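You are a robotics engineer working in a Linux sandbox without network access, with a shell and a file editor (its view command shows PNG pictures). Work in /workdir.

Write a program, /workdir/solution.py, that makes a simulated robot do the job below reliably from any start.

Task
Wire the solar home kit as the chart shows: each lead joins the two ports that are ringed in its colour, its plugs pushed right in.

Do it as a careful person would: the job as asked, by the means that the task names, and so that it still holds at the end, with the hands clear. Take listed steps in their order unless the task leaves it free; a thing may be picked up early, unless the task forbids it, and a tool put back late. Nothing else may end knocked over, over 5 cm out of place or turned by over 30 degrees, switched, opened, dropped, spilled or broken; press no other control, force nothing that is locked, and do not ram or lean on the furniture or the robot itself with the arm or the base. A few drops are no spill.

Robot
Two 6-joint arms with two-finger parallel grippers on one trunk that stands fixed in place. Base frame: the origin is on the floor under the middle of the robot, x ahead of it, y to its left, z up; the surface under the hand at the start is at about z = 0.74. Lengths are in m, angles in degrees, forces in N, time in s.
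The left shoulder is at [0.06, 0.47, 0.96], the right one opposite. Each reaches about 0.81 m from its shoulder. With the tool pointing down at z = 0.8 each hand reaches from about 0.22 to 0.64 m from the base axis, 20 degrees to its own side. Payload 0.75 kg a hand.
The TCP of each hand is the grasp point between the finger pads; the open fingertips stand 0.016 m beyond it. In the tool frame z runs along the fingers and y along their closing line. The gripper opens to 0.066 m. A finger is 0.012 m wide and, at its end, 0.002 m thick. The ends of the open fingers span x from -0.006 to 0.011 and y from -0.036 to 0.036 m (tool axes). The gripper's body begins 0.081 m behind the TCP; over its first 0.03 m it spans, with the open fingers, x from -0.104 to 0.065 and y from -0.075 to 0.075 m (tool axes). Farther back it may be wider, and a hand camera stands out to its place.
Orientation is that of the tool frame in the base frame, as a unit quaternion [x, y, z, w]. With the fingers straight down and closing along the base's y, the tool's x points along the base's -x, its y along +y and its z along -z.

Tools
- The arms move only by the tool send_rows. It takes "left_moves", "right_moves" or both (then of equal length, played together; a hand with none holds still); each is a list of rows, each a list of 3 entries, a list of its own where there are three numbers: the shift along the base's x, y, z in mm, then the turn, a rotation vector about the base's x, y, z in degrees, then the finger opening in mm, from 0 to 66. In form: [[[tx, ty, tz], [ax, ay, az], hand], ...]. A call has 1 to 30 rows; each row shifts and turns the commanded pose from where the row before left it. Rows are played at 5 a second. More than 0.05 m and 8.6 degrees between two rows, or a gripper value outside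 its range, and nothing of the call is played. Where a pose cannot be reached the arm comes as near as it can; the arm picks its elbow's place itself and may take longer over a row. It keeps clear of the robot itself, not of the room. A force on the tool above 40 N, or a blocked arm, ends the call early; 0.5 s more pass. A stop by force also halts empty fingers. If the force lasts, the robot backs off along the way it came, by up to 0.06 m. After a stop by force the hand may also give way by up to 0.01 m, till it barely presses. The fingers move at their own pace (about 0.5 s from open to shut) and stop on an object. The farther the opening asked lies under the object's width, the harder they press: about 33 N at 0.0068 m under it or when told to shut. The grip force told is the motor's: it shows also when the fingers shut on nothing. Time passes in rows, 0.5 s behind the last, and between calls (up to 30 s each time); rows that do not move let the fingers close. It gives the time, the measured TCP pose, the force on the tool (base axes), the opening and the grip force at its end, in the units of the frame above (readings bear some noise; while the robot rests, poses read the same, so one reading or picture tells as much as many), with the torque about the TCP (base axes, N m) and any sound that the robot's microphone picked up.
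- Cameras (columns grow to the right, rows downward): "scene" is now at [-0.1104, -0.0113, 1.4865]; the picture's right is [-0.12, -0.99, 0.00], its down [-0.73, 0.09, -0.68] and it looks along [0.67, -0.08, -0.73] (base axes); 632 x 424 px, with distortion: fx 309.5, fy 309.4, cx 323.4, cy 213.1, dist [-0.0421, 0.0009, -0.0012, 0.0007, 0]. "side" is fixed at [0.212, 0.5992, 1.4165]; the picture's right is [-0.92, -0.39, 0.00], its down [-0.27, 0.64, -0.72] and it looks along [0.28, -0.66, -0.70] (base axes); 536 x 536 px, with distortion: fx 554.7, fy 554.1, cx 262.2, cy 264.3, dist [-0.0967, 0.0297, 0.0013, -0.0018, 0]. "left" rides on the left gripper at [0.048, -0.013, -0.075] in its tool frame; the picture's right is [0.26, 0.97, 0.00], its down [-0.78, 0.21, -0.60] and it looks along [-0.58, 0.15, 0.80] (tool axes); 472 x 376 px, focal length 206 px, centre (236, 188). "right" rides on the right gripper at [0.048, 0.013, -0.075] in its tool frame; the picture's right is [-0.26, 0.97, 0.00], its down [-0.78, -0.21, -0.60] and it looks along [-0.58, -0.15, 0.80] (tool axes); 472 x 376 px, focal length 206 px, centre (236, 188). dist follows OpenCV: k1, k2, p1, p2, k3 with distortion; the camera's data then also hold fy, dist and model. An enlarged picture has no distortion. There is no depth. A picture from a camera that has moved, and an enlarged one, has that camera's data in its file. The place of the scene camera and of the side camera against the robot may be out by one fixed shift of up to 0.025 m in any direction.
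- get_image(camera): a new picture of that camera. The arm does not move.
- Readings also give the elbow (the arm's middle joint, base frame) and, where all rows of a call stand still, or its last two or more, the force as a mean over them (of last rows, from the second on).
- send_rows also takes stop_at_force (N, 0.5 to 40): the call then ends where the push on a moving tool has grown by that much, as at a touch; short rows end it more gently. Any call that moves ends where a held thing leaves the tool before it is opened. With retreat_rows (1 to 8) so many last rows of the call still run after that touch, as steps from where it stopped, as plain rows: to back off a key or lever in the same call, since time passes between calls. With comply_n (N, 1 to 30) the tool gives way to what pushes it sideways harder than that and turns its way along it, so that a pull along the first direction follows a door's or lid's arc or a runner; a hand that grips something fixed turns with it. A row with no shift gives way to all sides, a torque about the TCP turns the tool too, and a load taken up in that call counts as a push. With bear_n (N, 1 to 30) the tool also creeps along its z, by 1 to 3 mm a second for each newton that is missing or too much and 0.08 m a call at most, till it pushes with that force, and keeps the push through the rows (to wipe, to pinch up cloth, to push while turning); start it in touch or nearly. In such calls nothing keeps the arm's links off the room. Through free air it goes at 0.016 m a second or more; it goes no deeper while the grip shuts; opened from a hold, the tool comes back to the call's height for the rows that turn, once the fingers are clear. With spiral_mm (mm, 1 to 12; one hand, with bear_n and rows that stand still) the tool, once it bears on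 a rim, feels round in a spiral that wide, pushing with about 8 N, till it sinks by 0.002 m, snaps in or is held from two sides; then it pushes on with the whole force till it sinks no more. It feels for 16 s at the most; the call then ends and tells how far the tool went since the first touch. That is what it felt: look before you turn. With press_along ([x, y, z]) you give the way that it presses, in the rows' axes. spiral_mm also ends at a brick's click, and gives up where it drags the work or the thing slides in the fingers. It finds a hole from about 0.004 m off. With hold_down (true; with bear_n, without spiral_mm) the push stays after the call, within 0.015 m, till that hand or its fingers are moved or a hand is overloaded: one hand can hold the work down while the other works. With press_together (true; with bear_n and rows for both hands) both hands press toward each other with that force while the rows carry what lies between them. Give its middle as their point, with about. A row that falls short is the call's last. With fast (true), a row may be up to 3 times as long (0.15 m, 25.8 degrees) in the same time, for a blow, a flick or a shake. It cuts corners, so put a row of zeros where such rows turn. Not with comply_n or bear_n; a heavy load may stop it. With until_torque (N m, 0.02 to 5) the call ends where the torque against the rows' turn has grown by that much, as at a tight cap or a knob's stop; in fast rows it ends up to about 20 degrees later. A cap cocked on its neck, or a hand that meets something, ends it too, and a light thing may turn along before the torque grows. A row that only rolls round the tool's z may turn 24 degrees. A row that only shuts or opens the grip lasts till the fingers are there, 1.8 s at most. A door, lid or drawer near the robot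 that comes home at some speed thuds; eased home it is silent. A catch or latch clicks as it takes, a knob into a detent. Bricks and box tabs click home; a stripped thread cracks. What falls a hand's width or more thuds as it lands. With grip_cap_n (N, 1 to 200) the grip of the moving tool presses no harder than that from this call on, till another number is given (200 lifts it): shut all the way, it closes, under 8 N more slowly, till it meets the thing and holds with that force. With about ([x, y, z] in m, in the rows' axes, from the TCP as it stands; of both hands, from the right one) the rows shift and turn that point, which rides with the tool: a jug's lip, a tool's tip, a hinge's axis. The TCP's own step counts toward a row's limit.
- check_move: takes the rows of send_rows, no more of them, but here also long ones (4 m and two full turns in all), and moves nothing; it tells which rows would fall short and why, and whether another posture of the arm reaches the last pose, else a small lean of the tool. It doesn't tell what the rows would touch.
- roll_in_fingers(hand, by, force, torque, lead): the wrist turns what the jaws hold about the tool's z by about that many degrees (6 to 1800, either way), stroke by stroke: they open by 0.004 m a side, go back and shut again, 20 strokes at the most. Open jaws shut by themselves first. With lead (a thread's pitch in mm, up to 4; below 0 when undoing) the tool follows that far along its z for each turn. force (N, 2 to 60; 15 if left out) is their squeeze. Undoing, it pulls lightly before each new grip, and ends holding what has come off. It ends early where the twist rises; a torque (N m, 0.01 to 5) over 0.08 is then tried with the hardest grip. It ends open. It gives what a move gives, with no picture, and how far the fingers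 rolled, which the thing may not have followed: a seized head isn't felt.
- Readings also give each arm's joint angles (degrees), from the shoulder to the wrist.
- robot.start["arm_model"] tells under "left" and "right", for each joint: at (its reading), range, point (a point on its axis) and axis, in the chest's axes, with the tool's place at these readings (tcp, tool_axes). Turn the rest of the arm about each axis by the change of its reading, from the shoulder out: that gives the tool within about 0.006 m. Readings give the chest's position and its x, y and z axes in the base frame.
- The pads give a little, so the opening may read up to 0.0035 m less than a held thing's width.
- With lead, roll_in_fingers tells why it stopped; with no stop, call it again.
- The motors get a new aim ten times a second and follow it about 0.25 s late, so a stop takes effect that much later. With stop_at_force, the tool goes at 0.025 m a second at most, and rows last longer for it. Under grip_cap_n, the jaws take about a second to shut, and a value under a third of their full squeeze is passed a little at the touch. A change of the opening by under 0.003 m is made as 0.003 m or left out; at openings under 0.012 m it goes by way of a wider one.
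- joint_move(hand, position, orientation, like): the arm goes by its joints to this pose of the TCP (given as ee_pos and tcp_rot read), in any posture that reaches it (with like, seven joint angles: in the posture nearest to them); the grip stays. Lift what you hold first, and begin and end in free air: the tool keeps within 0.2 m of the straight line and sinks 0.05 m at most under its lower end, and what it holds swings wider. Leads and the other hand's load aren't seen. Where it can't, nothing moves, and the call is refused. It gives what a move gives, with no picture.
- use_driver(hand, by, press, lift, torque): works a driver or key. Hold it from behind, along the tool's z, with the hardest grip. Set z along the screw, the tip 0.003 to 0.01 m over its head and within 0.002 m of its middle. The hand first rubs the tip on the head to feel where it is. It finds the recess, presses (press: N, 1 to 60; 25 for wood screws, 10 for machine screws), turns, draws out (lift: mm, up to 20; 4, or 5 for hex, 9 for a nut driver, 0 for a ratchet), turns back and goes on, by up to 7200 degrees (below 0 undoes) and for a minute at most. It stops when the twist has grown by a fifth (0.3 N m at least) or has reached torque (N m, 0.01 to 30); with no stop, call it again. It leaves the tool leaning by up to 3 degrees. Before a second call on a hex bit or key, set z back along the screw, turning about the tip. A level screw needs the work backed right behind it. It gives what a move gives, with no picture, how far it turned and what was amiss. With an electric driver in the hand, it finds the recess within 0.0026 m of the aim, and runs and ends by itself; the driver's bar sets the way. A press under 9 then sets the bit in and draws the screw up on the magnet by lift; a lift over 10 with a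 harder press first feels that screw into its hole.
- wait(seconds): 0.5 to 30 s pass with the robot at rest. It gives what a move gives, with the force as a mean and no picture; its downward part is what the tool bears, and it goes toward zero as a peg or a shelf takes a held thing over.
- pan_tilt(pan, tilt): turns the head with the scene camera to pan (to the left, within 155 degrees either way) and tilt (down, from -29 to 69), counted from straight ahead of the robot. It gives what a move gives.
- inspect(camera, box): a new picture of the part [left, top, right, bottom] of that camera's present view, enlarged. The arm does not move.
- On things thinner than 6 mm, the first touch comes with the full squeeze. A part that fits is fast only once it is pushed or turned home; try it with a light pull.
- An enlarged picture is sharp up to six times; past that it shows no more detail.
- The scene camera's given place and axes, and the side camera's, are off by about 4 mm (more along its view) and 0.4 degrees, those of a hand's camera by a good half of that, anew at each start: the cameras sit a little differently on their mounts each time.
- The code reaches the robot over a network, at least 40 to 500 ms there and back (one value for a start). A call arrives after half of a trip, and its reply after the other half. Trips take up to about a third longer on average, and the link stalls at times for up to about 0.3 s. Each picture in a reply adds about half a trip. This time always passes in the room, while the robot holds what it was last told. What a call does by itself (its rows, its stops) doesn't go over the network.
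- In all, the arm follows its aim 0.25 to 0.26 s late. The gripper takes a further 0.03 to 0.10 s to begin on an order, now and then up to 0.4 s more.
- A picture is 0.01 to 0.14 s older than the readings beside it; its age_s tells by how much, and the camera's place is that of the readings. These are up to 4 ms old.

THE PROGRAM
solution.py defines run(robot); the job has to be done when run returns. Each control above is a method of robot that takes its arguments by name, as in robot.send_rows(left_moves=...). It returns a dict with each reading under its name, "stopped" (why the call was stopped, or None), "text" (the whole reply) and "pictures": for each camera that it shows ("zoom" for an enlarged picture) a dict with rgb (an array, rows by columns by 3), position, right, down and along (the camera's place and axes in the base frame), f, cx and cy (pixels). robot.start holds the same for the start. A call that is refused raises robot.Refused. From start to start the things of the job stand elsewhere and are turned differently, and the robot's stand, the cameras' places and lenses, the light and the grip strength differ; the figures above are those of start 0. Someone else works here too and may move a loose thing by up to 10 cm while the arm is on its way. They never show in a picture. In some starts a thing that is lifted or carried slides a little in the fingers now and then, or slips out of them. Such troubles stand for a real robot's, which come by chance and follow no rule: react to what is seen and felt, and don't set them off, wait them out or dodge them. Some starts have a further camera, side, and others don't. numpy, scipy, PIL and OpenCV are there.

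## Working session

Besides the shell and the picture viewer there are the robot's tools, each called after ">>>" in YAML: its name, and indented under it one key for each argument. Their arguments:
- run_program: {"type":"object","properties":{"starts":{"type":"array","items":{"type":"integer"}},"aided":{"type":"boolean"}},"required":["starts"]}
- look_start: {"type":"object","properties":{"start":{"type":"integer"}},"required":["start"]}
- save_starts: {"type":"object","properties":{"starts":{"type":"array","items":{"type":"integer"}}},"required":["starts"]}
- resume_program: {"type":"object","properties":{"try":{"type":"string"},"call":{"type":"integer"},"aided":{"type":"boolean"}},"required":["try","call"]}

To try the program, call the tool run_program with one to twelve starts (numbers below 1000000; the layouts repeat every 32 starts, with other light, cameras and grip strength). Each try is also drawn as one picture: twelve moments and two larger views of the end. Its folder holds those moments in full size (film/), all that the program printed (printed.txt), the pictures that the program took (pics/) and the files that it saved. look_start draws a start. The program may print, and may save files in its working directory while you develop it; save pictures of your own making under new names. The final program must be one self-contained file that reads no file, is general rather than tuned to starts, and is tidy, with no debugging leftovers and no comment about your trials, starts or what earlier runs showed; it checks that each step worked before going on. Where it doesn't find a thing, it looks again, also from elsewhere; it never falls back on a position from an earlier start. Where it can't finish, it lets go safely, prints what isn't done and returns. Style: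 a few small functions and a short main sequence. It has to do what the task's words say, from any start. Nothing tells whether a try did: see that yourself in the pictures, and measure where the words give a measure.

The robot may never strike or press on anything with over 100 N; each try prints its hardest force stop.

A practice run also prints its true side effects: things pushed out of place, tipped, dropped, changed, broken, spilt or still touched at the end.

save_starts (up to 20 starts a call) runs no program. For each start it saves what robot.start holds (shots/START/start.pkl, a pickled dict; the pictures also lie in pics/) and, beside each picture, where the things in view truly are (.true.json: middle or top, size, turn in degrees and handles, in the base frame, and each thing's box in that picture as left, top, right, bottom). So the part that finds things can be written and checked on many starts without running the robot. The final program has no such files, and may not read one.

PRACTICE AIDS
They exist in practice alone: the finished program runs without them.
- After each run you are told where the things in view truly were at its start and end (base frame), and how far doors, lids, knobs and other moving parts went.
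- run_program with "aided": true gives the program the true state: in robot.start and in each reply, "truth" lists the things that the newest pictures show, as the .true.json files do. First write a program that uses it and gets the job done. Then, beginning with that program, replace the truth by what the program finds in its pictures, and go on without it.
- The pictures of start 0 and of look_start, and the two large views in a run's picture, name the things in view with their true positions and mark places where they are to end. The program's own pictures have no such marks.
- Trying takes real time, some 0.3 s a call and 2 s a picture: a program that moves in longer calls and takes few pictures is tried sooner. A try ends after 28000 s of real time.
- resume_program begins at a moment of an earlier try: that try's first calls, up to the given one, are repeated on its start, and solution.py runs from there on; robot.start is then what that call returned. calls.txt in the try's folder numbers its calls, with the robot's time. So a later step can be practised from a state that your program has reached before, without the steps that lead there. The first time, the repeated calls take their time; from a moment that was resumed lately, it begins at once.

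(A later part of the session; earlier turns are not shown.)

```bash
cd /workdir && cat job.py
```

```text
from core import *
from arm import *


# ---------------------------------------------------------------- the scene

# Blocks behind each device's port, in mm: front, back, half width, height.
BLOCKS = {"box": [(0, 60, 89, 61), (95, 300, 900, 400)],
          "yellow": [(0, 65, 54, 66), (25, 65, 54, 90)],
          "red": [(0, 50, 47, 64)],
          "blue": [(0, 50, 27, 58), (6, 42, 17, 97)],
          "green": [(0, 50, 27, 58), (6, 42, 17, 97)],
          "white": [(0, 50, 29, 58)]}
PLUG_BLOCKS = [(-28, 0, 7, 37), (-55, -28, 2, 33)]
DECK_X, DECK_Z = 0.16, 0.9
# In the power box's frame: the table's near right corner, and places well in from its edges.
TABLE_CORNER = np.array([-245, -360]) * MM
PLACES = np.array(list(product(range(-185, -100, 10), range(-310, 450, 10), [(LYING_Z - PORT_Z) / MM]))) * MM
ELBOW_ROOM = np.array(list(product(range(-24, 26), range(-14, 15), [0]))) * MM


def photograph(robot):
    """A sharp picture of the whole table top from the head."""
    lens = robot.get_image(camera="scene")["pictures"]["scene"]
    middle = apply(inv(camera_pose(lens)), np.array([0.4, 0, TABLE]))
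    step = np.array(lens["rgb"].shape[1::-1]) / 1450 * middle[2]
    tiles = [enlarge(robot, "scene", lens, middle + np.r_[step * [i, j] * 0.96, 0], step[1] / 2)
             for i in (-1, 0, 1) for j in (-0.5, 0.5)]
    picture = stitch(tiles)
    return View(picture, camera_pose(picture))


class Kit:
    """The kit as the head camera sees it. A port goes by (colour, 1 for left or -1 for right); its x points inward."""

    def __init__(self, robot, pan):
        self.robot, self.hands, self.history, self.failures = robot, [], [], []
        robot.pan_tilt(pan=pan, tilt=52)
        view = photograph(robot)
        rings = {colour: find_rings(view, colour) for colour in COLOURS}
        if any(len(pair) < 2 for pair in rings.values()):
            raise Trouble("not all the ports are seen")
        middle = min(rings["blue"], key=lambda blue: min(distance(blue, red) for red in rings["red"]))
        box, seen = view.fit(ring_outline(BOX_PLACES), middle, (30, 30, 30, 0.4, 0.4, 10), (3, 3, 2, 1.5, 1, 0.7, 0.5))
        if seen < 0.5:
            raise Trouble("the power box is not seen")
        view.pose = self.camera = raised(view.pose, PORT_Z - box[2, 3])
        self.box = frame(np.r_[box[:2, 3], PORT_Z], heading(box))
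        self.ports, self.devices = {}, {"box": self.box}
        for colour in COLOURS:
            inner = self.box @ frame((0, BOX_PLACES[colour], 0))
            outer = self.devices[colour] = max(find_rings(view, colour), key=lambda ring: distance(ring, inner))
            self.ports[colour, 1], self.ports[colour, -1] = sorted((inner, outer), key=lambda port: -port[1, 3])
        self.inserted, self.deepest, self.seated, self.loose, self.cords, self.others = {}, {}, set(), {}, {}, {}
        log("box", self.box[:3, 3] * 1e3)

    def survey(self):
        """Looks which ports have their plugs right in, and how the other plugs and the cords lie."""
        view = photograph(self.robot)
        view.pose = self.camera
        found = {key: find_inserted(view, key[0], port) for key, port in self.ports.items()}
        self.inserted = {key: plug for key, plug in found.items() if plug is not None}
        depths = {key: BODY / 2 - distance(plug, self.ports[key]) for key, plug in self.inserted.items()}
        self.deepest = {key: max(depth, self.deepest.get(key, -MM)) for key, depth in depths.items()}
        self.seated = {key for key, depth in depths.items() if depth > self.deepest[key] - 1.1 * MM}
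        self.cords = {colour: find_cord(view, colour) for colour in COLOURS}
        self.others = {colour: sum(self.cords.values()) > self.cords[colour] for colour in COLOURS}
        self.loose = {colour: [] for colour in COLOURS}
        log("in", *["%s%d:%.1f" % (k[0][0], k[1], (inv(self.ports[k]) @ p)[0, 3] * 1e3 + 14) for k, p in self.inserted.items()])
        self.spot_plugs(view)
        note(view, "scene")

    def spot_plugs(self, view):
        """Adds the likeliest loose plugs in the view, up to two plugs of a colour."""
        for colour, plugs in self.loose.items():
            known = [plug for key, plug in self.inserted.items() if key[0] == colour]
            found = find_plugs(view, colour, self.in_front) if len(known + plugs) < 2 else ()
            for _, plug in sorted(found, key=lambda pair: 0.3 * len(self.failed_at(pair[1])) - pair[0]):
                rays = [unit(other[:3, 3] - view.pose[:3, 3]) for other in known + plugs]
                if len(rays) < 2 and all(norm(np.cross(plug[:3, 3] - view.pose[:3, 3], ray)) > 0.015 for ray in rays):
                    plugs.append(plug)
        log("loose", *["%s:%d,%d,%d,c%.1f" % (c[0], p[0, 3] * 1e3, p[1, 3] * 1e3, heading(p), self.clutter(c, p)) for c, l in self.loose.items() for p in l])

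    def failed_at(self, plug):
        """The jobs that have failed on a plug that lay like this one."""
        return [job for job in self.failures if distance(job.plug @ NOSE, plug @ NOSE) < 0.015]

    def in_front(self, points):
        """Which points lie on the table, in front of the devices."""
        before = np.all([apply(inv(device), points)[..., 0] < 0 for device in self.devices.values()], 0)
        return before & (apply(inv(self.box), points)[..., :2] > TABLE_CORNER).all(-1)

    def room(self, points):
        """How far each point is from the devices, the seated plugs, the chart and the robot's deck."""
        distances = [norm(np.maximum(points[..., ::2] - [DECK_X, DECK_Z], 0), axis=-1)]
        things = [(self.devices[name], blocks) for name, blocks in BLOCKS.items()]
        for pose, blocks in things + [(self.ports[key], PLUG_BLOCKS) for key in self.seated]:
            x, y, _ = np.moveaxis(apply(inv(pose), points), -1, 0)
            for front, back, half, height in np.multiply(blocks, MM):
                beyond = np.array([np.maximum(front - x, x - back), abs(y) - half, points[..., 2] - TABLE - height])
                distances.append(norm(np.maximum(beyond, 0), axis=0) + np.minimum(beyond.max(0), 0))
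        return np.min(distances, 0)

    def clutter(self, colour, plug):
        """How much other leads are in the way at that plug; a cord across it counts about 4."""
        return 50 * read_plan(self.others[colour], apply(plug, ELBOW_ROOM)).mean()

    def on_top(self, colour):
        """Whether the lead shows unbroken from one loose plug to the other."""
        pieces = cv2.connectedComponents(self.cords[colour].astype(np.uint8), connectivity=4)[1]
        ends = [set(read_plan(pieces, apply(plug, grid(3 * MM, MM) + [8 * MM, 0, 0]))) for plug in self.loose[colour]]
        return len(ends) == 2 and bool(ends[0] & ends[1] - {0})

    def anchors(self, colour):
        return [port for key, port in self.ports.items() if key[0] == colour and key in self.inserted]

    def undone(self, colours=COLOURS):
        return [key for key in self.ports if key[0] in colours and key not in self.seated]


def look_about(kit):
    """Looks with the hands' cameras for the plugs that the head camera has missed."""
    for hand in kit.hands:
        for y in (0.3, 0.08):
            spot = np.array([kit.box[0, 3] - 0.13, y * hand.outward, TABLE])
            hand.move(frame(spot + [-0.12, 0, 0.18]) @ pointing(0), 0.04)
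            kit.spot_plugs(hand.look(spot, 0.14))
        park(hand)


# ---------------------------------------------------------------- planning

# A job takes a plug along a way of poses to a port, or else to a spot on the table.
# The fingers are tilted along the plug and lean across it.
Job = namedtuple("Job", "cost colour plug hand tilt lean key end_lean hoisted way", defaults=(None, 0, False, ()))
# A plug is first drawn back: out of its port, or from under a cord that lies across its pin.
DRAWN = frame((-0.022, 0, 0.002))
# The poses of a held plug that let the hanging one down on the origin and lay the cord out along x.
LAYING = [frame((x, 0, z), pitch=pitch)
          for x, z, pitch in ((0.03, 0.39, -40), (0.05, 0.34, -40), (0.17, 0.28, -30), (0.25, 0.17, -15))]


def hand_points(opening):
    """Points on the fingers, the rail, the camera and the housing, in the fingertips' frame."""
    rows = [(5 + 0.33 * up, opening / 2 + min(2 + 0.47 * up, 25), up) for up in (0, 10, 20, 30, 45, 60, 80)]
    fingers = [(x * i, y * j, -up) for x, y, up in rows for i in (-1, 1) for j in (-1, 0, 1)]
    rail = product((-25, 25), np.linspace(-75, 75, 7), (-97, -127))
    camera = product((40, 65), (-25, 25), (-80, -105))
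    housing = product((-104, -60, 30), (-25, 25), (-115, -165))
    return np.array([*fingers, *rail, *camera, *housing]) * MM


def grasp(tilt, lean=0):
    """The fingertips' pose in the frame of a plug."""
    return frame((2 * MM, 0, -3 * MM), roll=lean) @ pointing(tilt)


def ajar(colour):
    """The opening that leaves a little room on either side of a plug, in mm."""
    return WIDTH[colour] / MM + 9


def strain(kit, hand, colour, poses):
    """How near these poses bring the arm to its limits and the hand to other things; infinite if too near."""
    room = kit.room(np.array([apply(pose, hand_points(ajar(colour))) for pose in poses])).min()
    if room < 2 * MM:
        return np.inf
    joints = [BENT]
    for pose in poses:
        joints.append(hand.solve(pose, joints[-1]))
        if joints[-1] is None:
            return np.inf
    slack = np.minimum(joints[1:] - LOWEST, HIGHEST - joints[1:]).min()
    return max(0, 10 - slack) / 3 + max(0, 10 - room / MM) / 4


def best_lean(most, cost):
    best = (np.inf, 0)
    for lean in sorted(range(-most, most + 1, 8), key=abs):
        if abs(lean) / 8 < best[0]:
            best = min(best, (abs(lean) / 8 + cost(lean), lean))
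    return best


def ways_to_take(kit, colour, plug):
    def at_plug(lean):
        hold, drawn = level(plug) @ grasp(tilt, lean), level(plug) @ DRAWN @ grasp(tilt, lean)
        return strain(kit, hand, colour, [hold, hold @ frame((0, 0, -0.05)), drawn, raised(drawn, 0.05)])

    for tilt, hand in product((20, 30, 40, 10, 0, -15, -30), kit.hands):
        cost, lean = best_lean(24, at_plug)
        cost += abs(tilt - 24) / 10 + kit.clutter(colour, plug)
        cost += sum(2 + 2 * (job.tilt == tilt) for job in kit.failed_at(plug))
        if cost < np.inf:
            yield Job(cost, colour, plug, hand, tilt, lean)


def to_port(kit, job, key):
    """The job, ending at that port."""
    def at_port(lean):
        hold = port @ frame((-BODY / 2, 0, 0), roll=lean) @ grasp(job.tilt)
        poses = [hold, hold @ frame((0, 0, -0.04)), frame(port[:3, :3] @ [-0.05, 0, 0.03]) @ hold]
        return strain(kit, job.hand, job.colour, poses)

    port = kit.ports[key]
    cost, lean = best_lean(0 if job.colour == "white" else 24, at_port) if job.tilt > 0 else (np.inf, 0)
    return job._replace(cost=job.cost + cost, key=key, end_lean=lean)


def first_ends(kit, takes, key):
    """The jobs that begin a lead at that port: hoisting it clear or, if no plugged cord lies on it, dragging it."""
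    def backward(point):
        return 12 * max(0, -apply(inv(job.plug), point)[0])

    (colour, side), port = key, kit.ports[key][:3, 3]
    for job in (to_port(kit, take, key) for take in takes):
        landing = port + [-0.17, 0.28 * job.hand.outward, 0]
        detour = 15 * abs(landing[1] - kit.ports[colour, -side][1, 3])
        yield job._replace(cost=job.cost + backward(landing) + detour + (10 if colour == "white" else 3), hoisted=True)
        rest = [take for take in takes if take.plug is not job.plug]
        if (kit.on_top(colour) or not kit.inserted) and all((take.plug - job.plug)[1, 3] * side < 0 for take in rest):
            yield job._replace(cost=job.cost + backward(port) + 1.5 * min([8] + [take.cost for take in rest]))


def jobs_for(kit, colour):
    """All ways to get on with that lead."""
    takes = [take for plug in kit.loose[colour] for take in ways_to_take(kit, colour, plug)]
    yield from (take._replace(cost=take.cost + (7 if kit.anchors(colour) else 20)) for take in takes)
    for key in kit.undone([colour]):
        if key in kit.inserted:
            yield from (to_port(kit, take, key) for take in ways_to_take(kit, colour, kit.inserted[key]))
        elif kit.anchors(colour):
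            yield from (to_port(kit, take, key) for take in takes)
        else:
            yield from first_ends(kit, takes, key)


def facing(start, end):
    """The level pose at start that points toward end."""
    return frame(start, np.degrees(np.arctan2(*(end - start)[1::-1])))


def laying_ways(kit, job):
    """Ways to lay a hoisted lead out toward its port, with their costs."""
    port = kit.ports[job.key][:3, 3]
    for place in apply(kit.box, PLACES):
        reach = norm((port - place)[:2])
        if 0.28 < reach < 0.36 and (place[1] - port[1]) * job.hand.outward > 0:
            foot = facing(place, port)
            clutter = np.mean([kit.clutter(job.colour, foot @ frame((x, 0, 0), 180)) for x in (0, 0.03)])
            yield clutter / 2 + 30 * (0.36 - reach) + 10 * abs(kit.box[0, 3] - place[0] - 0.165), [foot @ step for step in LAYING]


def parking_ways(kit, job):
    """Ways to lay the plug down between the arms, clear of other leads, its cord trailing, with their costs."""
    ends = [apply(port, np.array([-0.05, 0, 0])) for port in kit.anchors(job.colour)]
    ends += [plug[:3, 3] for plug in kit.loose[job.colour] if plug is not job.plug] + [job.plug[:3, 3]]
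    for place, swerve in product(apply(kit.box, PLACES[::3]), (0, -45, 45)):
        if 0.1 < norm(place - ends[0]) < 0.25 and norm(place - job.plug[:3, 3]) > 0.04:
            spot = frame(place, heading(facing(ends[0], place)) + swerve, roll=job.end_lean)
            cost = kit.clutter(job.colour, level(spot)) + 10 * abs(place[1]) + abs(swerve) / 45
            yield cost, [raised(spot, 0.05), raised(spot, 3 * MM)]


def leads_on(kit, colour, spot):
    """Whether a hand can take a plug from that spot to its port."""
    takes = ways_to_take(kit, colour, spot)
    return any(to_port(kit, take, key).cost < 4 + kit.clutter(colour, spot) for take in takes for key in kit.undone([colour]))


def with_way(kit, job):
    """The job with the best way that its hand can go, or None."""
    if job.key and not job.hoisted:
        return job
    ways = sorted((laying_ways if job.hoisted else parking_ways)(kit, job), key=lambda way: way[0])
    handy = (way for _, way in ways if strain(kit, job.hand, job.colour, [pose @ grasp(job.tilt) for pose in way]) < 3)
    for way in islice(handy, 30):
        if job.hoisted or leads_on(kit, job.colour, level(way[-1])):
            log("  way", (inv(kit.box) @ way[0])[:2, 3] * 1e3, round(heading(way[0])))
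            return job._replace(way=way)
    return None


def first_feasible(kit, jobs):
    return next(filter(None, (with_way(kit, job) for job in jobs)), None)


def choose(kit):
    """The next job: a lead that is begun comes first, then the one that lies nearest to the devices."""
    def rank(colour):
        begun = kit.anchors(colour) or kit.history[-1:] == [colour]
        depth = 0 if begun else np.mean([kit.box[0, 3] - plug[0, 3] for plug in kit.loose[colour]] or 1)
        return depth + 0.1 * (kit.history.count(colour) // 6 + [job.colour for job in kit.failures].count(colour) // 2)

    colours = sorted((colour for colour in COLOURS if kit.history.count(colour) < 12), key=rank)
    jobs = (job for colour in colours for job in sorted(jobs_for(kit, colour), key=lambda job: job.cost))
    return first_feasible(kit, (job for job in jobs if job.cost < 40))


# ---------------------------------------------------------------- handling

class Load:
    """A plug in the fingers."""

    def __init__(self, hand, colour, held):
        self.hand, self.colour, self.held = hand, colour, held

    @property
    def on_side(self):
        return self.hand.read("opening") < WIDTH[self.colour] - 1.65 * MM

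    @property
    def askew(self):
        return self.hand.read("opening") > WIDTH[self.colour] - 0.35 * MM

    @property
    def pose(self):
        return self.hand.pose @ self.held

    def reaches(self, goal):
        return self.hand.reaches(goal @ inv(self.held))

    def move(self, goal, stride):
        self.hand.move(goal @ inv(self.held), stride)

    def sight(self):
        """Looks how the plug sits in the fingers. Gives the view."""
        guess, outline = self.pose, plug_outline(self.colour, self.on_side)
        view = self.hand.look(apply(guess, np.array([0.012, 0, 0])), 0.036)
        pitched = [guess @ frame(pitch=pitch) for pitch in range(-18, 19, 3)]
        found, score = view.search(outline, pitched, grid(7 * MM, 0.7 * MM)[:, [0, 2, 1]] @ guess[:3, :3].T, 0.7 * MM)
        kept, slid = [view.fit(outline, start, (3, 0.5, 1.5, 0.5, 5, 1), (1.5, 1, 0.7, 0.5, 0.5), guess)
                      for start in (guess, found)]
        found, seen = slid if slid[1] > kept[1] + 0.03 else kept
        note(view, "held", score=score, seen=seen, at=unscrew(inv(guess) @ found))
        if seen < 0.4:
            raise Trouble(f"the {self.colour} plug is not seen in the fingers")
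        self.held = inv(self.hand.pose) @ found
        return view


def sight_plug(hand, colour, guess, reach):
    """The pose of a plug that is not held, as the hand's camera sees it."""
    view = hand.look(guess[:3, 3], reach + 0.03)
    turned = [guess @ frame(yaw=yaw) for yaw in range(-16, 17, 4)]
    start = view.search(plug_outline(colour), turned, grid(reach, 1.2 * MM))[0]
    (_, reversed_seen), (found, seen) = (
        max((view.fit(plug_outline(colour, on_side), start @ frame(yaw=yaw), (10, 10, 5, 10, 10, 10))
             for on_side in (True, False)), key=lambda fit: fit[1]) for yaw in (180, 0))
    note(view, "plug", rev=reversed_seen, seen=seen, at=unscrew(inv(guess) @ found), z=found[2, 3] * 1e3)
    if seen < max(0.48, reversed_seen - 0.02):
        raise Trouble(f"the {colour} plug does not lie as it seemed to")
    return found


def sight_port(view, colour, guess, reach):
    outline = ring_outline({colour: 0})
    found, score = view.search(outline, [guess], view.across(guess, reach, 0.7 * MM), MM)
    found, seen = view.fit(outline, found, (3, 3, 3, 0.01, 0.2, 0.2), (1.5, 1, 0.7, 0.5), guess)
    note(view, "port", score=score, seen=seen, at=unscrew(inv(guess) @ found))
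    return found if seen > 0.2 else guess


def close_in(job):
    """Brings the open fingers over the plug by sight. Gives the plug's pose."""
    hand, plug, hold = job.hand, job.plug, grasp(job.tilt, job.lean)
    hand.opening = ajar(job.colour) + 11
    hover = level(plug) @ hold @ frame((0, 0, -0.05))
    for height in (0.07, 0.035):
        if hand.reaches(raised(hover, height)):
            hand.move(raised(hover, height), 0.04)
            break
    for back, reach in ((0.05, 0.015), (0.027, 0.004), (0.015, 0.004)):
        hand.move(level(plug) @ hold @ frame((0, 0, -back)))
        plug = sight_plug(hand, job.colour, plug, reach)
        hand.opening = ajar(job.colour)
    return plug


def pick(job, crowded):
    """Takes the plug and lifts it. If a cord comes between the fingers too, they grip again higher up."""
    hand, plug = job.hand, close_in(job)
    if crowded:
        hand.grip(ajar(job.colour) - 5 + abs(job.lean) / 12)
    for rise in (0, 2.5, 4.5):
        hold = raised(level(plug) @ grasp(job.tilt, job.lean), (rise + abs(job.lean) / 8) * MM)
        hand.move(hold, 0.006)
        log("  down", fmt(unscrew(inv(hold) @ hand.pose)), hand.read("contact_force"))
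        if distance(hand.pose, hold) > 7 * MM:
            raise Trouble(f"something keeps the fingers off the {job.colour} plug")
        if distance(hand.pose, hold) > 1.5 * MM:
            hand.nudge(hand.pose[:3, 3], gap(hand.pose, hold)[:3])
            log("  down", fmt(unscrew(inv(hold) @ hand.pose)), hand.read("contact_force"))
        hand.grip(0)
        log("  shut", hand.read("opening"), hand.read("grasp_force"))
        if hand.read("opening") < WIDTH[job.colour] + 1.3 * MM:
            break
        hand.grip(ajar(job.colour))
    if not HEIGHT - 2 * MM < hand.read("opening") < WIDTH[job.colour] + 1.3 * MM:
        hand.grip(ajar(job.colour))
        raise Trouble(f"the fingers have not closed on the {job.colour} plug alone")
    x, _, z = (inv(hand.pose) @ plug)[:3, 3]
    load = Load(hand, job.colour, frame((x, 0, z)) @ inv(pointing(job.tilt)))
    load.move(load.pose @ DRAWN, 0.006)
    load.move(raised(load.pose, 0.05), 0.02)
    load.sight()
    return load


def hoist(load):
    """Lifts the plug high, nose up, so that its lead comes out from under the others."""
    for pitch in (-30, -15, 0):
        lifted = raised(load.pose, 0.12) @ frame(pitch=pitch)
        if load.reaches(lifted):
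            load.move(lifted, 0.02)
            return


def line_up(load, port, lean, gaps):
    """Brings the pin in front of the hole by sight. Gives the port's pose."""
    for away in gaps:
        goal, nose = port @ frame((-away * MM, 0, 0), roll=lean), load.pose @ NOSE
        if away > 12 or norm(gap(nose, goal)[3:]) > np.radians(3):
            load.move(goal @ inv(NOSE), 0.01)
        else:
            load.hand.nudge(nose[:3, 3], gap(nose, goal)[:3])
        port = sight_port(load.sight(), load.colour, port, 0.006 if away > 10 else 0.002)
        miss = unscrew(inv(port @ frame(roll=lean)) @ load.pose @ NOSE)
        log("  gap", away, fmt(miss))
        if away < 3 and norm(miss[1:3]) < 0.8 * MM and norm(miss[3:]) < np.radians(3):
            break
    if norm(miss[1:3]) > 2.5 * MM:
        raise Trouble(f"the {load.colour} plug does not line up with its port")
    return port


def push(load, port):
    """Pushes along the port's axis, harder and harder, while the hand is kept on it. True when the plug snaps in."""
    hand, nose = load.hand, load.held @ NOSE
    pin = (hand.pose @ nose)[:3, 3]
    hand.nudge(pin, apply(port, np.array([2.5 * MM, 0, 0])) - pin)
    log("  push", 0, fmt(unscrew(inv(port) @ hand.pose @ nose)), hand.read("contact_force"), False)
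    lead, snapped = hand.aim - hand.joints, False
    for force in range(3, 33, 3):
        depth = (inv(port) @ hand.pose @ nose)[0, 3]
        here, ahead = [hand.solve(port @ frame((depth + step, 0, 0)) @ inv(nose), hand.joints) for step in (0, MM / 2)]
        if ahead is None or here is None or (force > 12 and depth < (force - 9) / 4 * MM) or depth > PIN + 4 * MM:
            break
        lead += 0.6 * (here - hand.joints)
        going = hand.send([ahead + lead + hand.bend((hand.pose @ nose)[:3, 3], port[:3, 0] * force)] * 2)
        snapped = "snap" in hand.reply["text"]
        log("  push", force, fmt(unscrew(inv(port) @ hand.pose @ nose)), hand.read("contact_force"), snapped)
        if snapped or not going:
            break
    hand.relax()
    return snapped or "snap" in hand.reply["text"]


def plug_in(load, port, lean):
    load.move(port @ frame((-0.064, 0, 0.03), roll=lean), 0.02)
    load.sight()
    for first in ((24, 14), (13,), (13,)):
        port = line_up(load, port, lean, first + (8, 4.5, 2.5, 2, 2, 2))
        if push(load, port @ frame(roll=lean)):
            return
    raise Trouble(f"the {load.colour} plug does not go in")


def carry(kit, job):
    """Does the job; but a USB plug that is not held flat is only laid down so that it falls flat."""
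    load = pick(job, kit.clutter(job.colour, job.plug) > 6)
    if job.colour == "white" and (load.on_side or load.askew):
        leans = (40, -40) if load.on_side else (0,)
        log("NB not flat", job.hand.read("opening"))
        job = first_feasible(kit, [job._replace(key=None, hoisted=False, end_lean=lean) for lean in leans])
        if job is None:
            raise Trouble("there is no room to turn the white plug flat")
    if job.hoisted:
        hoist(load)
    for pose in job.way:
        load.move(pose, 0.018)
    if job.key:
        kit.deepest.pop(job.key, None)
        plug_in(load, kit.ports[job.key], job.end_lean)


def put_down(kit, hand):
    """Takes what is still held away from the devices and down to the table."""
    hand.relax()
    if hand.opening == 0 and hand.read("opening") > 8 * MM and hand.pose[2, 3] > TABLE + 0.015:
        pose, nearest = hand.pose, min(kit.ports.values(), key=lambda port: distance(port, hand.pose))
        if distance(nearest, pose) < 0.07:
            pose = frame(-0.05 * nearest[:3, 0]) @ pose
            hand.move(pose, 0.005)
        hand.move(raised(pose, TABLE + 8 * MM - pose[2, 3]), 0.01)


def let_go(hand, opening):
    """Opens the fingers and draws them back along their own line."""
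    if hand.pose[2, 3] < TABLE + 0.12:
        hand.grip(opening)
        for _ in range(2):
            hand.move(hand.pose @ frame((0, 0, -0.02)), 0.01)


def leave(hand):
    """Rises clear of the kit."""
    for back in (0.02, 0.05, 0.1):
        clear = frame((-back, 0, TABLE + 0.14 - hand.pose[2, 3])) @ hand.pose
        if hand.pose[2, 3] < TABLE + 0.12 and hand.reaches(clear):
            hand.move(clear)


def attempt(robot, step, *arguments):
    """Gives what the step gives, or True, and None if it meets with trouble."""
    try:
        return step(*arguments) or True
    except (Trouble, robot.Refused) as trouble:
        log("TROUBLE", step.__name__, trouble)
        print(trouble)
        return None


def perform(kit, job):
    """Does one job and clears the hand away. True if it has worked."""
    log("JOB", job.colour, job.hand.side, job.tilt, job.lean, "spot" if job.key is None else "port %d %d" % ((inv(kit.box) @ kit.ports[job.key])[1, 3] * 1e3, job.end_lean), "H" * job.hoisted, "c%.1f" % job.cost)
    done = attempt(kit.robot, carry, kit, job)
    if not done:
        attempt(kit.robot, put_down, kit, job.hand)
    attempt(kit.robot, let_go, job.hand, ajar(job.colour))
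    attempt(kit.robot, leave, job.hand)
    attempt(kit.robot, park, job.hand)
    return done


def wire(kit):
    while True:
        kit.survey()
        job = choose(kit)
        if kit.undone() and not job:
            attempt(kit.robot, look_about, kit)
            job = choose(kit)
        if not job:
            return
        kit.history.append(job.colour)
        if not perform(kit, job):
            kit.failures.append(job)


def run(robot):
    hands = [Hand(robot, side) for side in ("left", "right")]
    for hand in hands:
        attempt(robot, park, hand)
    kit = next(filter(None, (attempt(robot, Kit, robot, pan) for pan in (0, 12, -12, 0))), None)
    if kit is None:
        print("Not done: the ports were not found, so no lead is plugged in.")
        return
    kit.hands = [hand for hand in hands if any(attempt(robot, calibrate, hand, kit.box) for _ in range(2))]
    wire(kit)
    for colour, side in kit.undone():
        print(f"Not done: the {'left' if side > 0 else 'right'} {colour} port has no plug right in.")
```

```bash
cd /workdir && cat core.py; cat dev.py summ.py sc.py mont.py
```

```text
from collections import namedtuple
from itertools import islice, product

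import cv2
import numpy as np
from numpy.linalg import inv, norm
from scipy.ndimage import map_coordinates
from scipy.optimize import least_squares
from scipy.spatial.transform import Rotation

MM = 0.001
COLOURS = ("yellow", "red", "blue", "green", "white")
TABLE = 0.74
PORT_Z = TABLE + 30.7 * MM
LYING_Z = TABLE + 6 * MM
PITCH = 33 * MM
RING = (10 * MM, 13.1 * MM)
BODY, PIN, HEIGHT, CORNER = 28 * MM, 10 * MM, 12 * MM, 3 * MM
RELIEF = (4.2 * MM, 2.7 * MM)
TONGUE = np.array([21, 5.5, 2.25]) * MM
ROUND = np.linspace(0, 2 * np.pi, 40, endpoint=False) + 0.05
CELLS = np.moveaxis(np.mgrid[150:700, -600:600, 0:1], 0, -1)[:, :, 0] * MM
# Lines across the way of the cord behind a plug, in the plug's frame.
TAIL = np.array([[(-back, share * (back - 24), 0) for share in np.linspace(-0.7, 0.7, 15)] for back in range(28, 48, 2)]) * MM
WIDTH = {colour: (16 if colour == "white" else 13) * MM for colour in COLOURS}


# ---------------------------------------------------------------- geometry

def frame(pos=(0, 0, 0), yaw=0, pitch=0, roll=0):
    pose = np.eye(4)
    pose[:3, :3] = Rotation.from_euler("ZYX", [yaw, pitch, roll], degrees=True).as_matrix()
    pose[:3, 3] = pos
    return pose


NOSE = frame((BODY / 2 + PIN, 0, 0))


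def screw(motion):
    pose = np.eye(4)
    pose[:3, :3] = cv2.Rodrigues(np.array(motion[3:], float))[0]
    pose[:3, 3] = motion[:3]
    return pose


def unscrew(pose):
    return np.r_[pose[:3, 3], Rotation.from_matrix(pose[:3, :3]).as_rotvec()]


def gap(pose, goal):
    """Shift and turn (base axes) that lead from pose to goal."""
    return np.r_[goal[:3, 3] - pose[:3, 3], Rotation.from_matrix(goal[:3, :3] @ pose[:3, :3].T).as_rotvec()]


def apply(pose, points):
    return points @ pose[:3, :3].T + pose[:3, 3]


def unit(vectors):
    return vectors / norm(vectors, axis=-1, keepdims=True)


def heading(pose):
    return np.degrees(np.arctan2(pose[1, 0], pose[0, 0]))


def level(pose):
    return frame(pose[:3, 3], heading(pose))


def distance(pose, other):
    return norm(pose[:3, 3] - other[:3, 3])


def raised(pose, height):
    return frame((0, 0, height)) @ pose


# ---------------------------------------------------------------- outlines
# An outline is a list of (colour, points, normals) in the thing's own frame, as seen from an eye.

def edge(eye, start, end, outward, count):
    points = np.linspace(start, end, count)
    normals = unit(np.cross(np.subtract(end, start), points - eye))
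    return points, normals * np.sign(normals @ outward)[:, None]


def joined(colour, edges):
    return colour, np.concatenate([e[0] for e in edges]), np.concatenate([e[1] for e in edges])


def plug_outline(colour, on_side=False):
    """The rounded body, less what its strain relief hides, and the strain relief."""
    core = np.array([BODY, HEIGHT, WIDTH[colour]] if on_side else [BODY, WIDTH[colour], HEIGHT]) / 2 - CORNER

    def outline(eye):
        edges = []
        for i, j, k in ((0, 1, 2), (1, 2, 0), (2, 0, 1)):
            for a, b in ((1, 1), (1, -1), (-1, 1), (-1, -1)):
                if (eye[j] * a > core[j]) != (eye[k] * b > core[k]):
                    side = np.eye(3)[j] * a + np.eye(3)[k] * b
                    half = np.eye(3)[i] * core[i]
                    points, normals = edge(eye, side * core - half, side * core + half, side, 24 if i == 0 else 12)
                    edges.append((points + CORNER * normals, normals))
        first = unit(np.cross([1, 0, 0], eye))
        normals = np.c_[np.cos(ROUND), np.sin(ROUND)] @ [first, np.cross(unit(eye), first)]
        rays = unit(np.sign(normals) * core - eye)
        normals = unit(normals - rays * (rays * normals).sum(1, keepdims=True))
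        edges.append((np.sign(normals) * core + CORNER * normals, normals))
        _, points, normals = joined(colour, edges)
        hidden = (normals[:, 0] < -0.4) & (abs(points @ first) < RELIEF[0] + 0.5 * MM)
        edges = [(points[~hidden], normals[~hidden])]
        for side in (first, -first):
            start, end = [[-BODY / 2 - back * MM, 0, 0] + side * np.interp(back, (0, 10), RELIEF) for back in (5, 9)]
            edges.append(edge(eye, start, end, side, 6))
        if colour == "white" and eye[0] < 0 and not on_side:
            edges.append(edge(eye, TONGUE * [1, -1, 1], TONGUE, [1, 0, 0], 12))
        return [joined(colour, edges)]
    return outline


def ring_outline(places):
    """Rings in the plane x = 0; places maps each colour to its y."""
    radial = np.c_[0 * ROUND, np.cos(ROUND), np.sin(ROUND)]

    def outline(eye):
        parts = []
        for colour, y in places.items():
            edges = []
            for radius, sign in zip(RING, (-1, 1)):
                points = radial * radius + [0, y, 0]
                normals = unit(np.cross(np.cross([1, 0, 0], radial), points - eye))
                edges.append((points, normals * sign * np.sign((normals * radial).sum(1))[:, None]))
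            parts.append(joined("flat " + colour, edges))
        return parts
    return outline


def finger_outline(opening):
    def outline(eye):
        edges = []
        for s in (-1, 1):
            rear, front = np.array([[4.85 * MM, s * opening / 2, 0], [-4.85 * MM, s * opening / 2, 0]])
            outer = rear + [0, s * 1.8 * MM, 0]
            edges += [edge(eye, rear, front, [0, -s, 0], 20),
                      edge(eye, outer, outer + np.array([1.9, s * 4.7, -10]) * MM, [1, 0, 0], 20),
                      edge(eye, front, front + np.array([-2, 0, -10]) * MM, [0, -s, 0], 20)]
        return [joined("black", edges)]
    return outline


BOX_PLACES = {colour: (2 - k) * PITCH for k, colour in enumerate(COLOURS)}


# ---------------------------------------------------------------- pictures

def camera_pose(picture):
    pose = frame(picture["position"])
    pose[:3, :3] = Rotation.from_matrix(np.c_[picture["right"], picture["down"], picture["along"]]).as_matrix()
    return pose


def likeness(rgb, paint):
    """A map that steps up by about one from the background to that paint. Shade counts only for "flat" paints."""
    colour, flat = paint.split()[-1], paint.startswith("flat")
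    r, g, b = cv2.GaussianBlur(rgb.astype(np.float32), (0, 0), 0.8).transpose(2, 0, 1)
    top = np.maximum(np.maximum(r, g), b)
    if colour == "white":
        least = np.minimum(np.minimum(r, g), b)
        warmth = np.log((r + 20) / (b + 20)) + np.clip((least - 190) / 150, 0, 0.2)
        return least / 120 if flat else 0.9 * np.log(least + 20) + 3 * np.minimum(warmth - np.median(warmth), 0.1)
    if colour == "black":
        return -np.log(top + 20)
    excess = {"red": lambda: (r - g - 2 * np.maximum(0, g - b)) / 0.55,
              "blue": lambda: (b - (np.maximum(r, g) + r) / 2) / 0.45,
              "green": lambda: (g - np.maximum(r, b)) / 0.4,
              "yellow": lambda: (np.minimum(r, g) - b - 3 * np.maximum(0, 0.78 * r - g)) / 0.55}[colour]()
    return np.maximum(excess / (120 if flat else top + 40), 0)


class View:
    """An undistorted picture with the pose of its camera."""

    def __init__(self, picture, pose):
        self.rgb, self.f, self.pose = picture["rgb"], picture["f"], pose
        self.centre = np.array([picture["cx"], picture["cy"]]) - 0.5
        self.maps = {}

    def project(self, points):
        seen = apply(inv(self.pose), points)
        return seen[..., :2] / seen[..., 2:] * self.f + self.centre

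    def sample(self, colour, points):
        if colour not in self.maps:
            self.maps[colour] = likeness(self.rgb, colour)
        pixels = self.project(points)
        return map_coordinates(self.maps[colour], [pixels[..., 1], pixels[..., 0]], order=1, cval=np.nan)

    def eye(self, pose):
        return apply(inv(pose), self.pose[:3, 3])

    def contrast(self, colour, points, offsets):
        return np.nan_to_num(self.sample(colour, points - offsets) - self.sample(colour, points + offsets))

    def search(self, outline, poses, shifts, blur=1.5 * MM):
        """Of all poses with all shifts (base axes), the one whose outline shows best, and its score."""
        best = (-np.inf, None)
        for pose in poses:
            steps = [self.contrast(colour, apply(pose, points[::2]) + shifts[:, None],
                                   normals[::2] @ pose[:3, :3].T * blur)
                     for colour, points, normals in outline(self.eye(pose))]
            scores = np.clip(np.concatenate(steps, 1) / 0.4, -1, 1).mean(1)
            if scores.max() > best[0]:
                best = (scores.max(), frame(shifts[scores.argmax()]) @ pose)
        return best[1], best[0]

    def across(self, pose, reach, step):
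        """A grid of shifts at right angles to the line of sight."""
        ray = unit(pose[:3, 3] - self.pose[:3, 3])
        first = unit(np.cross(ray, self.pose[:3, 0]))
        return grid(reach, step)[:, :2] @ np.array([first, np.cross(ray, first)])

    def edges(self, part, pose, reach, pixel):
        """How far the picture's edges lie from the outline's points along their normals; NaN where none is."""
        colour, points, normals = part
        steps = np.arange(-reach - pixel, reach + 1.01 * pixel, pixel / 2)
        normals = (normals @ pose[:3, :3].T)[:, None]
        drop = self.contrast(colour, apply(pose, points)[:, None] + normals * steps[:, None],
                             normals * max(1.2 * pixel, 0.25 * MM))
        before, middle, after = drop[:, :-2], drop[:, 1:-1], drop[:, 2:]
        peaks = (middle >= before) & (middle > after) & (middle > 0.1)
        merit = peaks * np.sqrt(abs(middle)) * (1 - 0.5 * (steps[1:-1] / steps[-1]) ** 2)
        at = np.arange(len(points)), merit.argmax(1)
        fine = pixel / 4 * (after - before)[at] / np.maximum((2 * middle - before - after)[at], 1e-6)
        return np.where(peaks[at], steps[1:-1][at[1]] + fine, np.nan)

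    def fit(self, outline, pose, sigma, reaches=(2, 1.5, 1, 0.7, 0.5), prior=None):
        """Draws the outline onto the picture's edges. Gives the pose and the share of the outline that is seen.

        sigma tells how far the pose may lie from the prior: three shifts in mm, three turns in degrees, own axes.
        """
        prior, swell = pose if prior is None else prior, 0
        pixel = norm(self.eye(pose)) / self.f
        firmness = np.diag(np.r_[np.multiply(sigma[:3], MM), np.radians(sigma[3:]), pixel / 4] ** -2)
        for reach in np.multiply(reaches, MM):
            parts = [(colour, points + swell * normals, normals) for colour, points, normals in outline(self.eye(pose))]
            offsets = np.concatenate([self.edges(part, pose, reach, pixel) for part in parts])
            found = np.isfinite(offsets)
            slopes = np.concatenate([np.c_[n, np.cross(p, n), np.ones(len(p))] for _, p, n in parts])[found]
            pull, motion = firmness @ np.r_[unscrew(inv(pose) @ prior), -swell], np.zeros(7)
            for width in np.array([1, 0.7, 0.5, 0.35, 0.25]) * reach + pixel / 4:
                misses = offsets[found] - slopes @ motion
                weighted = slopes.T / ((1 + (misses / width) ** 2) * (0.3 * MM + pixel / 2)) ** 2
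                motion = np.linalg.solve(weighted @ slopes + firmness, weighted @ offsets[found] + pull)
            self.last = (pose, parts, offsets, found, abs(misses) < 0.25 * MM + pixel / 2, swell)
            pose, swell = pose @ screw(motion[:6]), swell + motion[6]
        return pose, np.sum(abs(misses) < 0.25 * MM + pixel / 2) / len(offsets)


def grid(reach, step):
    ticks = np.arange(-round(reach / step), round(reach / step) + 1) * step
    return np.array([(x, y, 0) for x in ticks for y in ticks])


def stitch(tiles):
    """One picture from enlarged pictures of the same camera."""
    f = tiles[0]["f"]
    corners = np.array([(np.array([[0, 0], t["rgb"].shape[1::-1]]) - [t["cx"], t["cy"]]) * f / t["f"] for t in tiles])
    low, high = corners[:, 0].min(0), corners[:, 1].max(0)
    size = tuple((high - low).astype(int))
    rgb = np.zeros((size[1], size[0], 3), np.uint8)
    for tile, corner in zip(tiles, corners):
        scale = f / tile["f"]
        warp = np.c_[np.eye(2) * scale, corner[0] - low + (scale - 1) / 2]
        cv2.warpAffine(tile["rgb"], warp, size, rgb, borderMode=cv2.BORDER_TRANSPARENT)
    return dict(tiles[0], rgb=rgb, cx=-low[0], cy=-low[1])


def plan_view(view, colour, z):
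    """The colour's map on a level plane, one cell to a millimetre, and the cells' places."""
    places = CELLS + [0, 0, z]
    values = view.sample(colour, places).astype(np.float32)
    return np.nan_to_num(values - np.nanmedian(values)), places


def read_plan(values, points):
    return map_coordinates(values, np.moveaxis((points - CELLS[0, 0])[..., :2] / MM, -1, 0), order=0)


def standing_out(values):
    """How far the values rise over those round them."""
    levels = np.clip(100 + 100 * values, 0, 255).astype(np.uint8)
    return cv2.subtract(levels, cv2.medianBlur(levels, 51)).astype(np.float32) / 100


def find_cord(view, colour):
    """The cells of the plan where that colour shows."""
    return standing_out(plan_view(view, colour, LYING_Z)[0]) > 0.33


def summits(values, places, floor, count):
    tops = (values == cv2.dilate(values, np.ones((21, 21)))) & (values > floor)
    return places[tops][np.argsort(-values[tops])[:count]]


def disc(size):
    return cv2.getStructuringElement(cv2.MORPH_ELLIPSE, (size, size))


def find_rings(view, colour):
    values, places = plan_view(view, "flat " + colour, PORT_Z)
    hollows = cv2.GaussianBlur(cv2.morphologyEx(values, cv2.MORPH_BLACKHAT, disc(23)), (0, 0), 4)
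    outline, rings = ring_outline({colour: 0}), []
    for place in summits(hollows, places, 0.15, 25):
        pose, score = view.search(outline, [frame(place, yaw) for yaw in range(-60, 61, 15)], grid(4 * MM, MM))
        if score > 0.35:
            pose, seen = view.fit(outline, pose, (5, 5, 0.01, 0.01, 0.01, 15))
            if seen > 0.65 and all(distance(pose, other) > 0.02 for _, other in rings):
                rings.append((seen + score, pose))
    return [pose for _, pose in sorted(rings, key=lambda ring: -ring[0])[:2]]


def find_plugs(view, colour, allowed):
    """Poses in which plugs of that colour may lie on the table, each with its merit."""
    values, places = plan_view(view, colour, LYING_Z)
    values = standing_out(values)
    blobs = cv2.morphologyEx(values, cv2.MORPH_OPEN, disc(7))
    outline, plugs = plug_outline(colour), []
    for place in summits(cv2.GaussianBlur(blobs, (0, 0), 5) * allowed(places), places, 0.12, 12):
        found, score = view.search(outline, [frame(place, yaw) for yaw in range(0, 360, 10)], grid(6 * MM, 1.5 * MM))
        for turn in (0, 180) if score > 0.4 else ():
            pose, seen = view.fit(outline, found @ frame(yaw=turn), (5, 5, 0.01, 3, 3, 10))
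            paint = np.median(read_plan(values, apply(pose, grid(4 * MM, MM) * [2.5, 1, 1])))
            if seen > 0.4 and paint > 0.35:
                cord = np.minimum(read_plan(values, apply(pose, TAIL)).max(1) / paint, 1).mean()
                plugs.append((seen + score + cord, pose))
    return plugs


def find_inserted(view, colour, port):
    """The pose of the plug that sticks in that port, or None."""
    homes = [port @ frame((-BODY / 2, 0, 0), roll=roll) for roll in range(-30, 31, 15)]
    pose, score = view.search(plug_outline(colour), homes, np.arange(-10, 2)[:, None] * MM * port[:3, 0])
    return view.fit(plug_outline(colour), pose, (5, 1, 0.01, 10, 1, 2))[0] if score > 0.45 else None
import cv2,numpy as np,pickle,os
np.set_printoptions(precision=1,suppress=True,linewidth=200)
N=[0]; VIEWS=[]
def fmt(x):
    if isinstance(x,np.ndarray) and x.shape==(6,) and abs(x[:3]).max()<.5: return str(np.round(x*[1e3,1e3,1e3,57.3,57.3,57.3],1))
    if isinstance(x,(float,np.floating)): return '%.2f'%x
    return str(x)
def log(*a):
    with open('dev.txt','a') as f: print(*a,file=f)
def note(view,tag,**k):
    from dbg import draw
    N[0]+=1; name='%03d_%s'%(N[0],tag.replace(' ','_'))
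    log(name,*['%s=%s'%(a,fmt(b)) for a,b in k.items()])
    os.makedirs('n',exist_ok=True)
    cv2.imwrite('n/%s.jpg'%name,draw(view) if hasattr(view,'last') and tag!='scene' else view.rgb[...,::-1])
    if tag=='scene': pickle.dump(dict(rgb=cv2.imencode('.jpg',view.rgb,[1,97])[1],f=view.f,cx=view.centre[0]+.5,cy=view.centre[1]+.5,pose=view.pose),open('n/%s.pkl'%name,'wb'))
    if tag!='scene': pickle.dump(dict(rgb=view.rgb,f=view.f,cx=view.centre[0]+.5,cy=view.centre[1]+.5,pose=view.pose,k=k,last=getattr(view,'last',[None])[0]),open('n/%s.pkl'%name,'wb'))
import sys,re
for d in sys.argv[1:]:
    print('==',d); cur=None
    def out():
        if cur: print(cur['job'],'| plug',cur['plug'],'dn',cur['dn'],'op',cur['op'],'| piv',cur['piv'],'held',min(cur['hs'] or [0]),'port',min(cur['ps'] or [0]),'gaps',cur['gaps'],cur['last'],'| push',cur['push'],*cur['x'])
    for l in open(d+'/dev.txt'):
        l=l.rstrip()
        if l.startswith('JOB'):
            out(); cur=dict(job=l[4:].replace("'",'').replace('(','').replace(')','').replace(',',''),plug=[],dn=0,op='',piv=0,hs=[],ps=[],gaps=0,last='',push=[],x=[])
        elif l.startswith('errors'): print(l)
        elif cur is None: continue
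        elif '_plug ' in l: cur['plug'].append(float(re.search(r'seen=(\S+)',l)[1]))
        elif '_held ' in l:
            cur['hs'].append(float(re.search(r'seen=(\S+)',l)[1]))
            if not cur['push']: cur['piv']=round(cur['piv']+float(re.search(r'at=\[(.*?)\]',l)[1].split()[4]),1)
        elif '_port ' in l: cur['ps'].append(float(re.search(r'seen=(\S+)',l)[1]))
        elif l.startswith('  down'): cur['dn']+=1
        elif l.startswith('  shut'): cur['op']=l.split()[1]
        elif l.startswith('  gap'): cur['gaps']+=1; cur['last']=','.join(re.search(r'\[(.*?)\]',l)[1].split()[1:3])
        elif l.startswith('  push'):
            w=l.split(); e='%s:%s%s'%(w[1],re.search(r'\[(.*?)\]',l)[1].split()[0],'!' if l.endswith('True') else '')
            if w[1]=='0': cur['push'].append(e)
            else: cur['push'][-1]=e
        elif l.startswith(('TROUBLE','STOP','NB')): cur['x'].append(l[:90])
    out()
import sys,glob,cv2
from mont import mont
run=sys.argv[1]; fs=sorted(glob.glob('runs/%s/n/*scene.jpg'%run)); idx=eval(sys.argv[2]) if len(sys.argv)>2 else range(len(fs))
sc=float(sys.argv[3]) if len(sys.argv)>3 else .5; cols=int(sys.argv[4]) if len(sys.argv)>4 else 3
import pickle,numpy as np
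from core import *
d=pickle.load(open(fs[0][:-3]+'pkl','rb')); d['rgb']=cv2.imdecode(d['rgb'],1); v=View(d,d['pose'])
b=min(find_rings(v,'blue'),key=lambda p:-p[1,3]); x,y=v.project(b[:3,3]).astype(int); ims=[]
for i in idx:
    im=cv2.imread(fs[i])[max(0,y-70):y+390,max(0,x-560):x+560].copy(); cv2.putText(im,'%d %s'%(i,fs[i].split('/')[-1][:3]),(5,30),0,1,(255,0,255),2); ims.append(im)
mont(ims,cols,'v/a.png',sc)
import sys,cv2,numpy as np
def mont(ims,cols,path,scale=1):
    h=max(i.shape[0] for i in ims); w=max(i.shape[1] for i in ims)
    rows=(len(ims)+cols-1)//cols
    M=np.zeros((rows*h,cols*w,3),np.uint8)
    for k,i in enumerate(ims):
        M[k//cols*h:k//cols*h+i.shape[0],k%cols*w:k%cols*w+i.shape[1]]=i
    if scale!=1: M=cv2.resize(M,None,fx=scale,fy=scale,interpolation=cv2.INTER_CUBIC if scale>1 else cv2.INTER_AREA)
    cv2.imwrite(path,M)
if __name__=='__main__':
    out=sys.argv[1]; cols=int(sys.argv[2]); sc=float(sys.argv[3])
    ims=[]
    for p in sys.argv[4:]:
        i=cv2.imread(p); cv2.putText(i,p.split('/')[-1][:-4],(3,12),0,.45,(255,0,255),1); ims.append(i)
    mont(ims,cols,out,sc)
```

```bash
cd /workdir && ls runs/025_start74 runs/026* runs/027* runs/028* runs/029* | head -60; sed -n 120,175p runs/025_start74/calls.txt | cut -c1-260; python3 summ.py runs/025_start74 | cut -c1-330 | head -12
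```

```text
runs/025_start74:
calls.txt
dev.txt
film
film.png
n
pics
printed.txt
solution.py

runs/026_start74:
calls.txt
film
film.png
printed.txt
solution.py

runs/027_start74:
calls.txt
film
film.png
printed.txt
solution.py

runs/028_start74:
calls.txt
film
film.png
printed.txt
solution.py

runs/029_start74:
calls.txt
film
film.png
printed.txt
solution.py
120 166.0 s inspect
121 166.3 s inspect
122 166.7 s inspect
123 174.4 s send_rows
124 175.7 s send_rows
125 175.9 s inspect
126 177.2 s send_rows
127 177.4 s inspect
128 178.7 s send_rows
129 178.9 s inspect
130 180.5 s send_rows
131 181.6 s send_rows
132 183.1 s send_rows
133 184.8 s send_rows
134 186.4 s send_rows
135 186.6 s inspect
136 191.1 s send_rows
137 191.3 s inspect
138 193.2 s send_rows
139 193.3 s inspect
140 194.9 s send_rows
141 195.1 s inspect
142 196.4 s send_rows
143 196.6 s inspect
144 197.9 s send_rows
145 198.1 s inspect
146 199.4 s send_rows
147 199.6 s inspect
148 200.9 s send_rows
149 202.0 s send_rows
150 203.1 s send_rows
151 204.2 s send_rows
152 205.4 s send_rows
153 206.5 s send_rows
154 207.6 s send_rows
155 208.7 s send_rows
156 210.5 s send_rows
157 211.8 s send_rows
158 213.5 s send_rows
159 214.8 s send_rows
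160 216.5 s send_rows
161 221.7 s send_rows
162 221.8 s get_image
163 222.2 s inspect
164 222.4 s inspect
165 222.8 s inspect
166 223.1 s inspect
167 223.3 s inspect
168 223.7 s inspect
169 232.9 s send_rows
170 234.2 s send_rows
171 235.5 s send_rows
172 236.8 s send_rows
173 238.1 s send_rows
174 239.4 s send_rows
175 239.6 s get_image
== runs/025_start74
errors [  0.7   0.5  -0.3  -2.    1.3  -1.5   4.  -10.9  -0.8] 1.1615134170229746
errors [ 0.   0.1 -0.1 -1.  -0.2  1.2 -3.7 -8.3 -0.4] 1.133500482151095
white right 20 16 port -283 0  c3.7 | plug [1.0, 1.0, 1.0] dn 1 op 0.0167 | piv -2.1 held 0.63 port 0 gaps 0  | push [] NB not flat 0.016
white right 10 0 port -283 0  c20.2 | plug [1.0, 0.99, 0.99] dn 1 op 0.015 | piv 1.2 held 0.78 port 0.6 gaps 7 0.6,0.3 | push ['15:10.2!']
white right 30 0 port -66 0  c4.6 | plug [1.0, 1.0, 1.0] dn 2 op 0.0153 | piv 2.3 held 0.74 port 0.42 gaps 5 0.1,-0.5 | push ['21:9.!']
white right 30 0 port -66 0  c1.2 | plug [] dn 0 op  | piv 0 held 0 port 0 gaps 0  | push [] STOP stopped in row 24 (right hand): the force on the tool passed its limit at 46 N (the r TROUBLE carry stopped in row 24 (right hand): the force on the tool passed its limit at 46 STOP stopped in row 3 (right hand): the force on the to
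blue left 20 -8 port 0 -8 H c13.0 | plug [1.0, 1.0, 1.0] dn 1 op  | piv 0 held 0 port 0 gaps 0  | push [] TROUBLE carry something keeps the fingers off the blue plug
blue left 30 -16 port 0 0 H c16.7 | plug [1.0, 1.0, 0.96] dn 0 op  | piv 0 held 0 port 0 gaps 0  | push [] STOP stopped in row 4 (left hand): the force on the tool passed its limit at 47 N (the rea TROUBLE carry stopped in row 4 (left hand): the force on the tool passed its limit at 47 N STOP stopped in row 3 (left hand): the fo
blue left 20 -8 port 0 -8 H c19.0 | plug [1.0, 1.0, 1.0] dn 1 op  | piv 0 held 0 port 0 gaps 0  | push [] TROUBLE carry something keeps the fingers off the blue plug
blue left 10 0 port 0 -8 H c21.1 | plug [0.98, 1.0, 1.0] dn 2 op 0.0122 | piv 1.7 held 0.82 port 0.0 gaps 8 220.3,150.4 | push [] TROUBLE carry the blue plug does not line up with its port NB nearest [ 0.   0.  -0.  -0.9  0.  -0.2]
yellow left 20 0 port 66 0 H c6.2 | plug [1.0, 0.0] dn 0 op  | piv 0 held 0 port 0 gaps 0  | push [] TROUBLE carry the yellow plug does not lie as it seemed to
```

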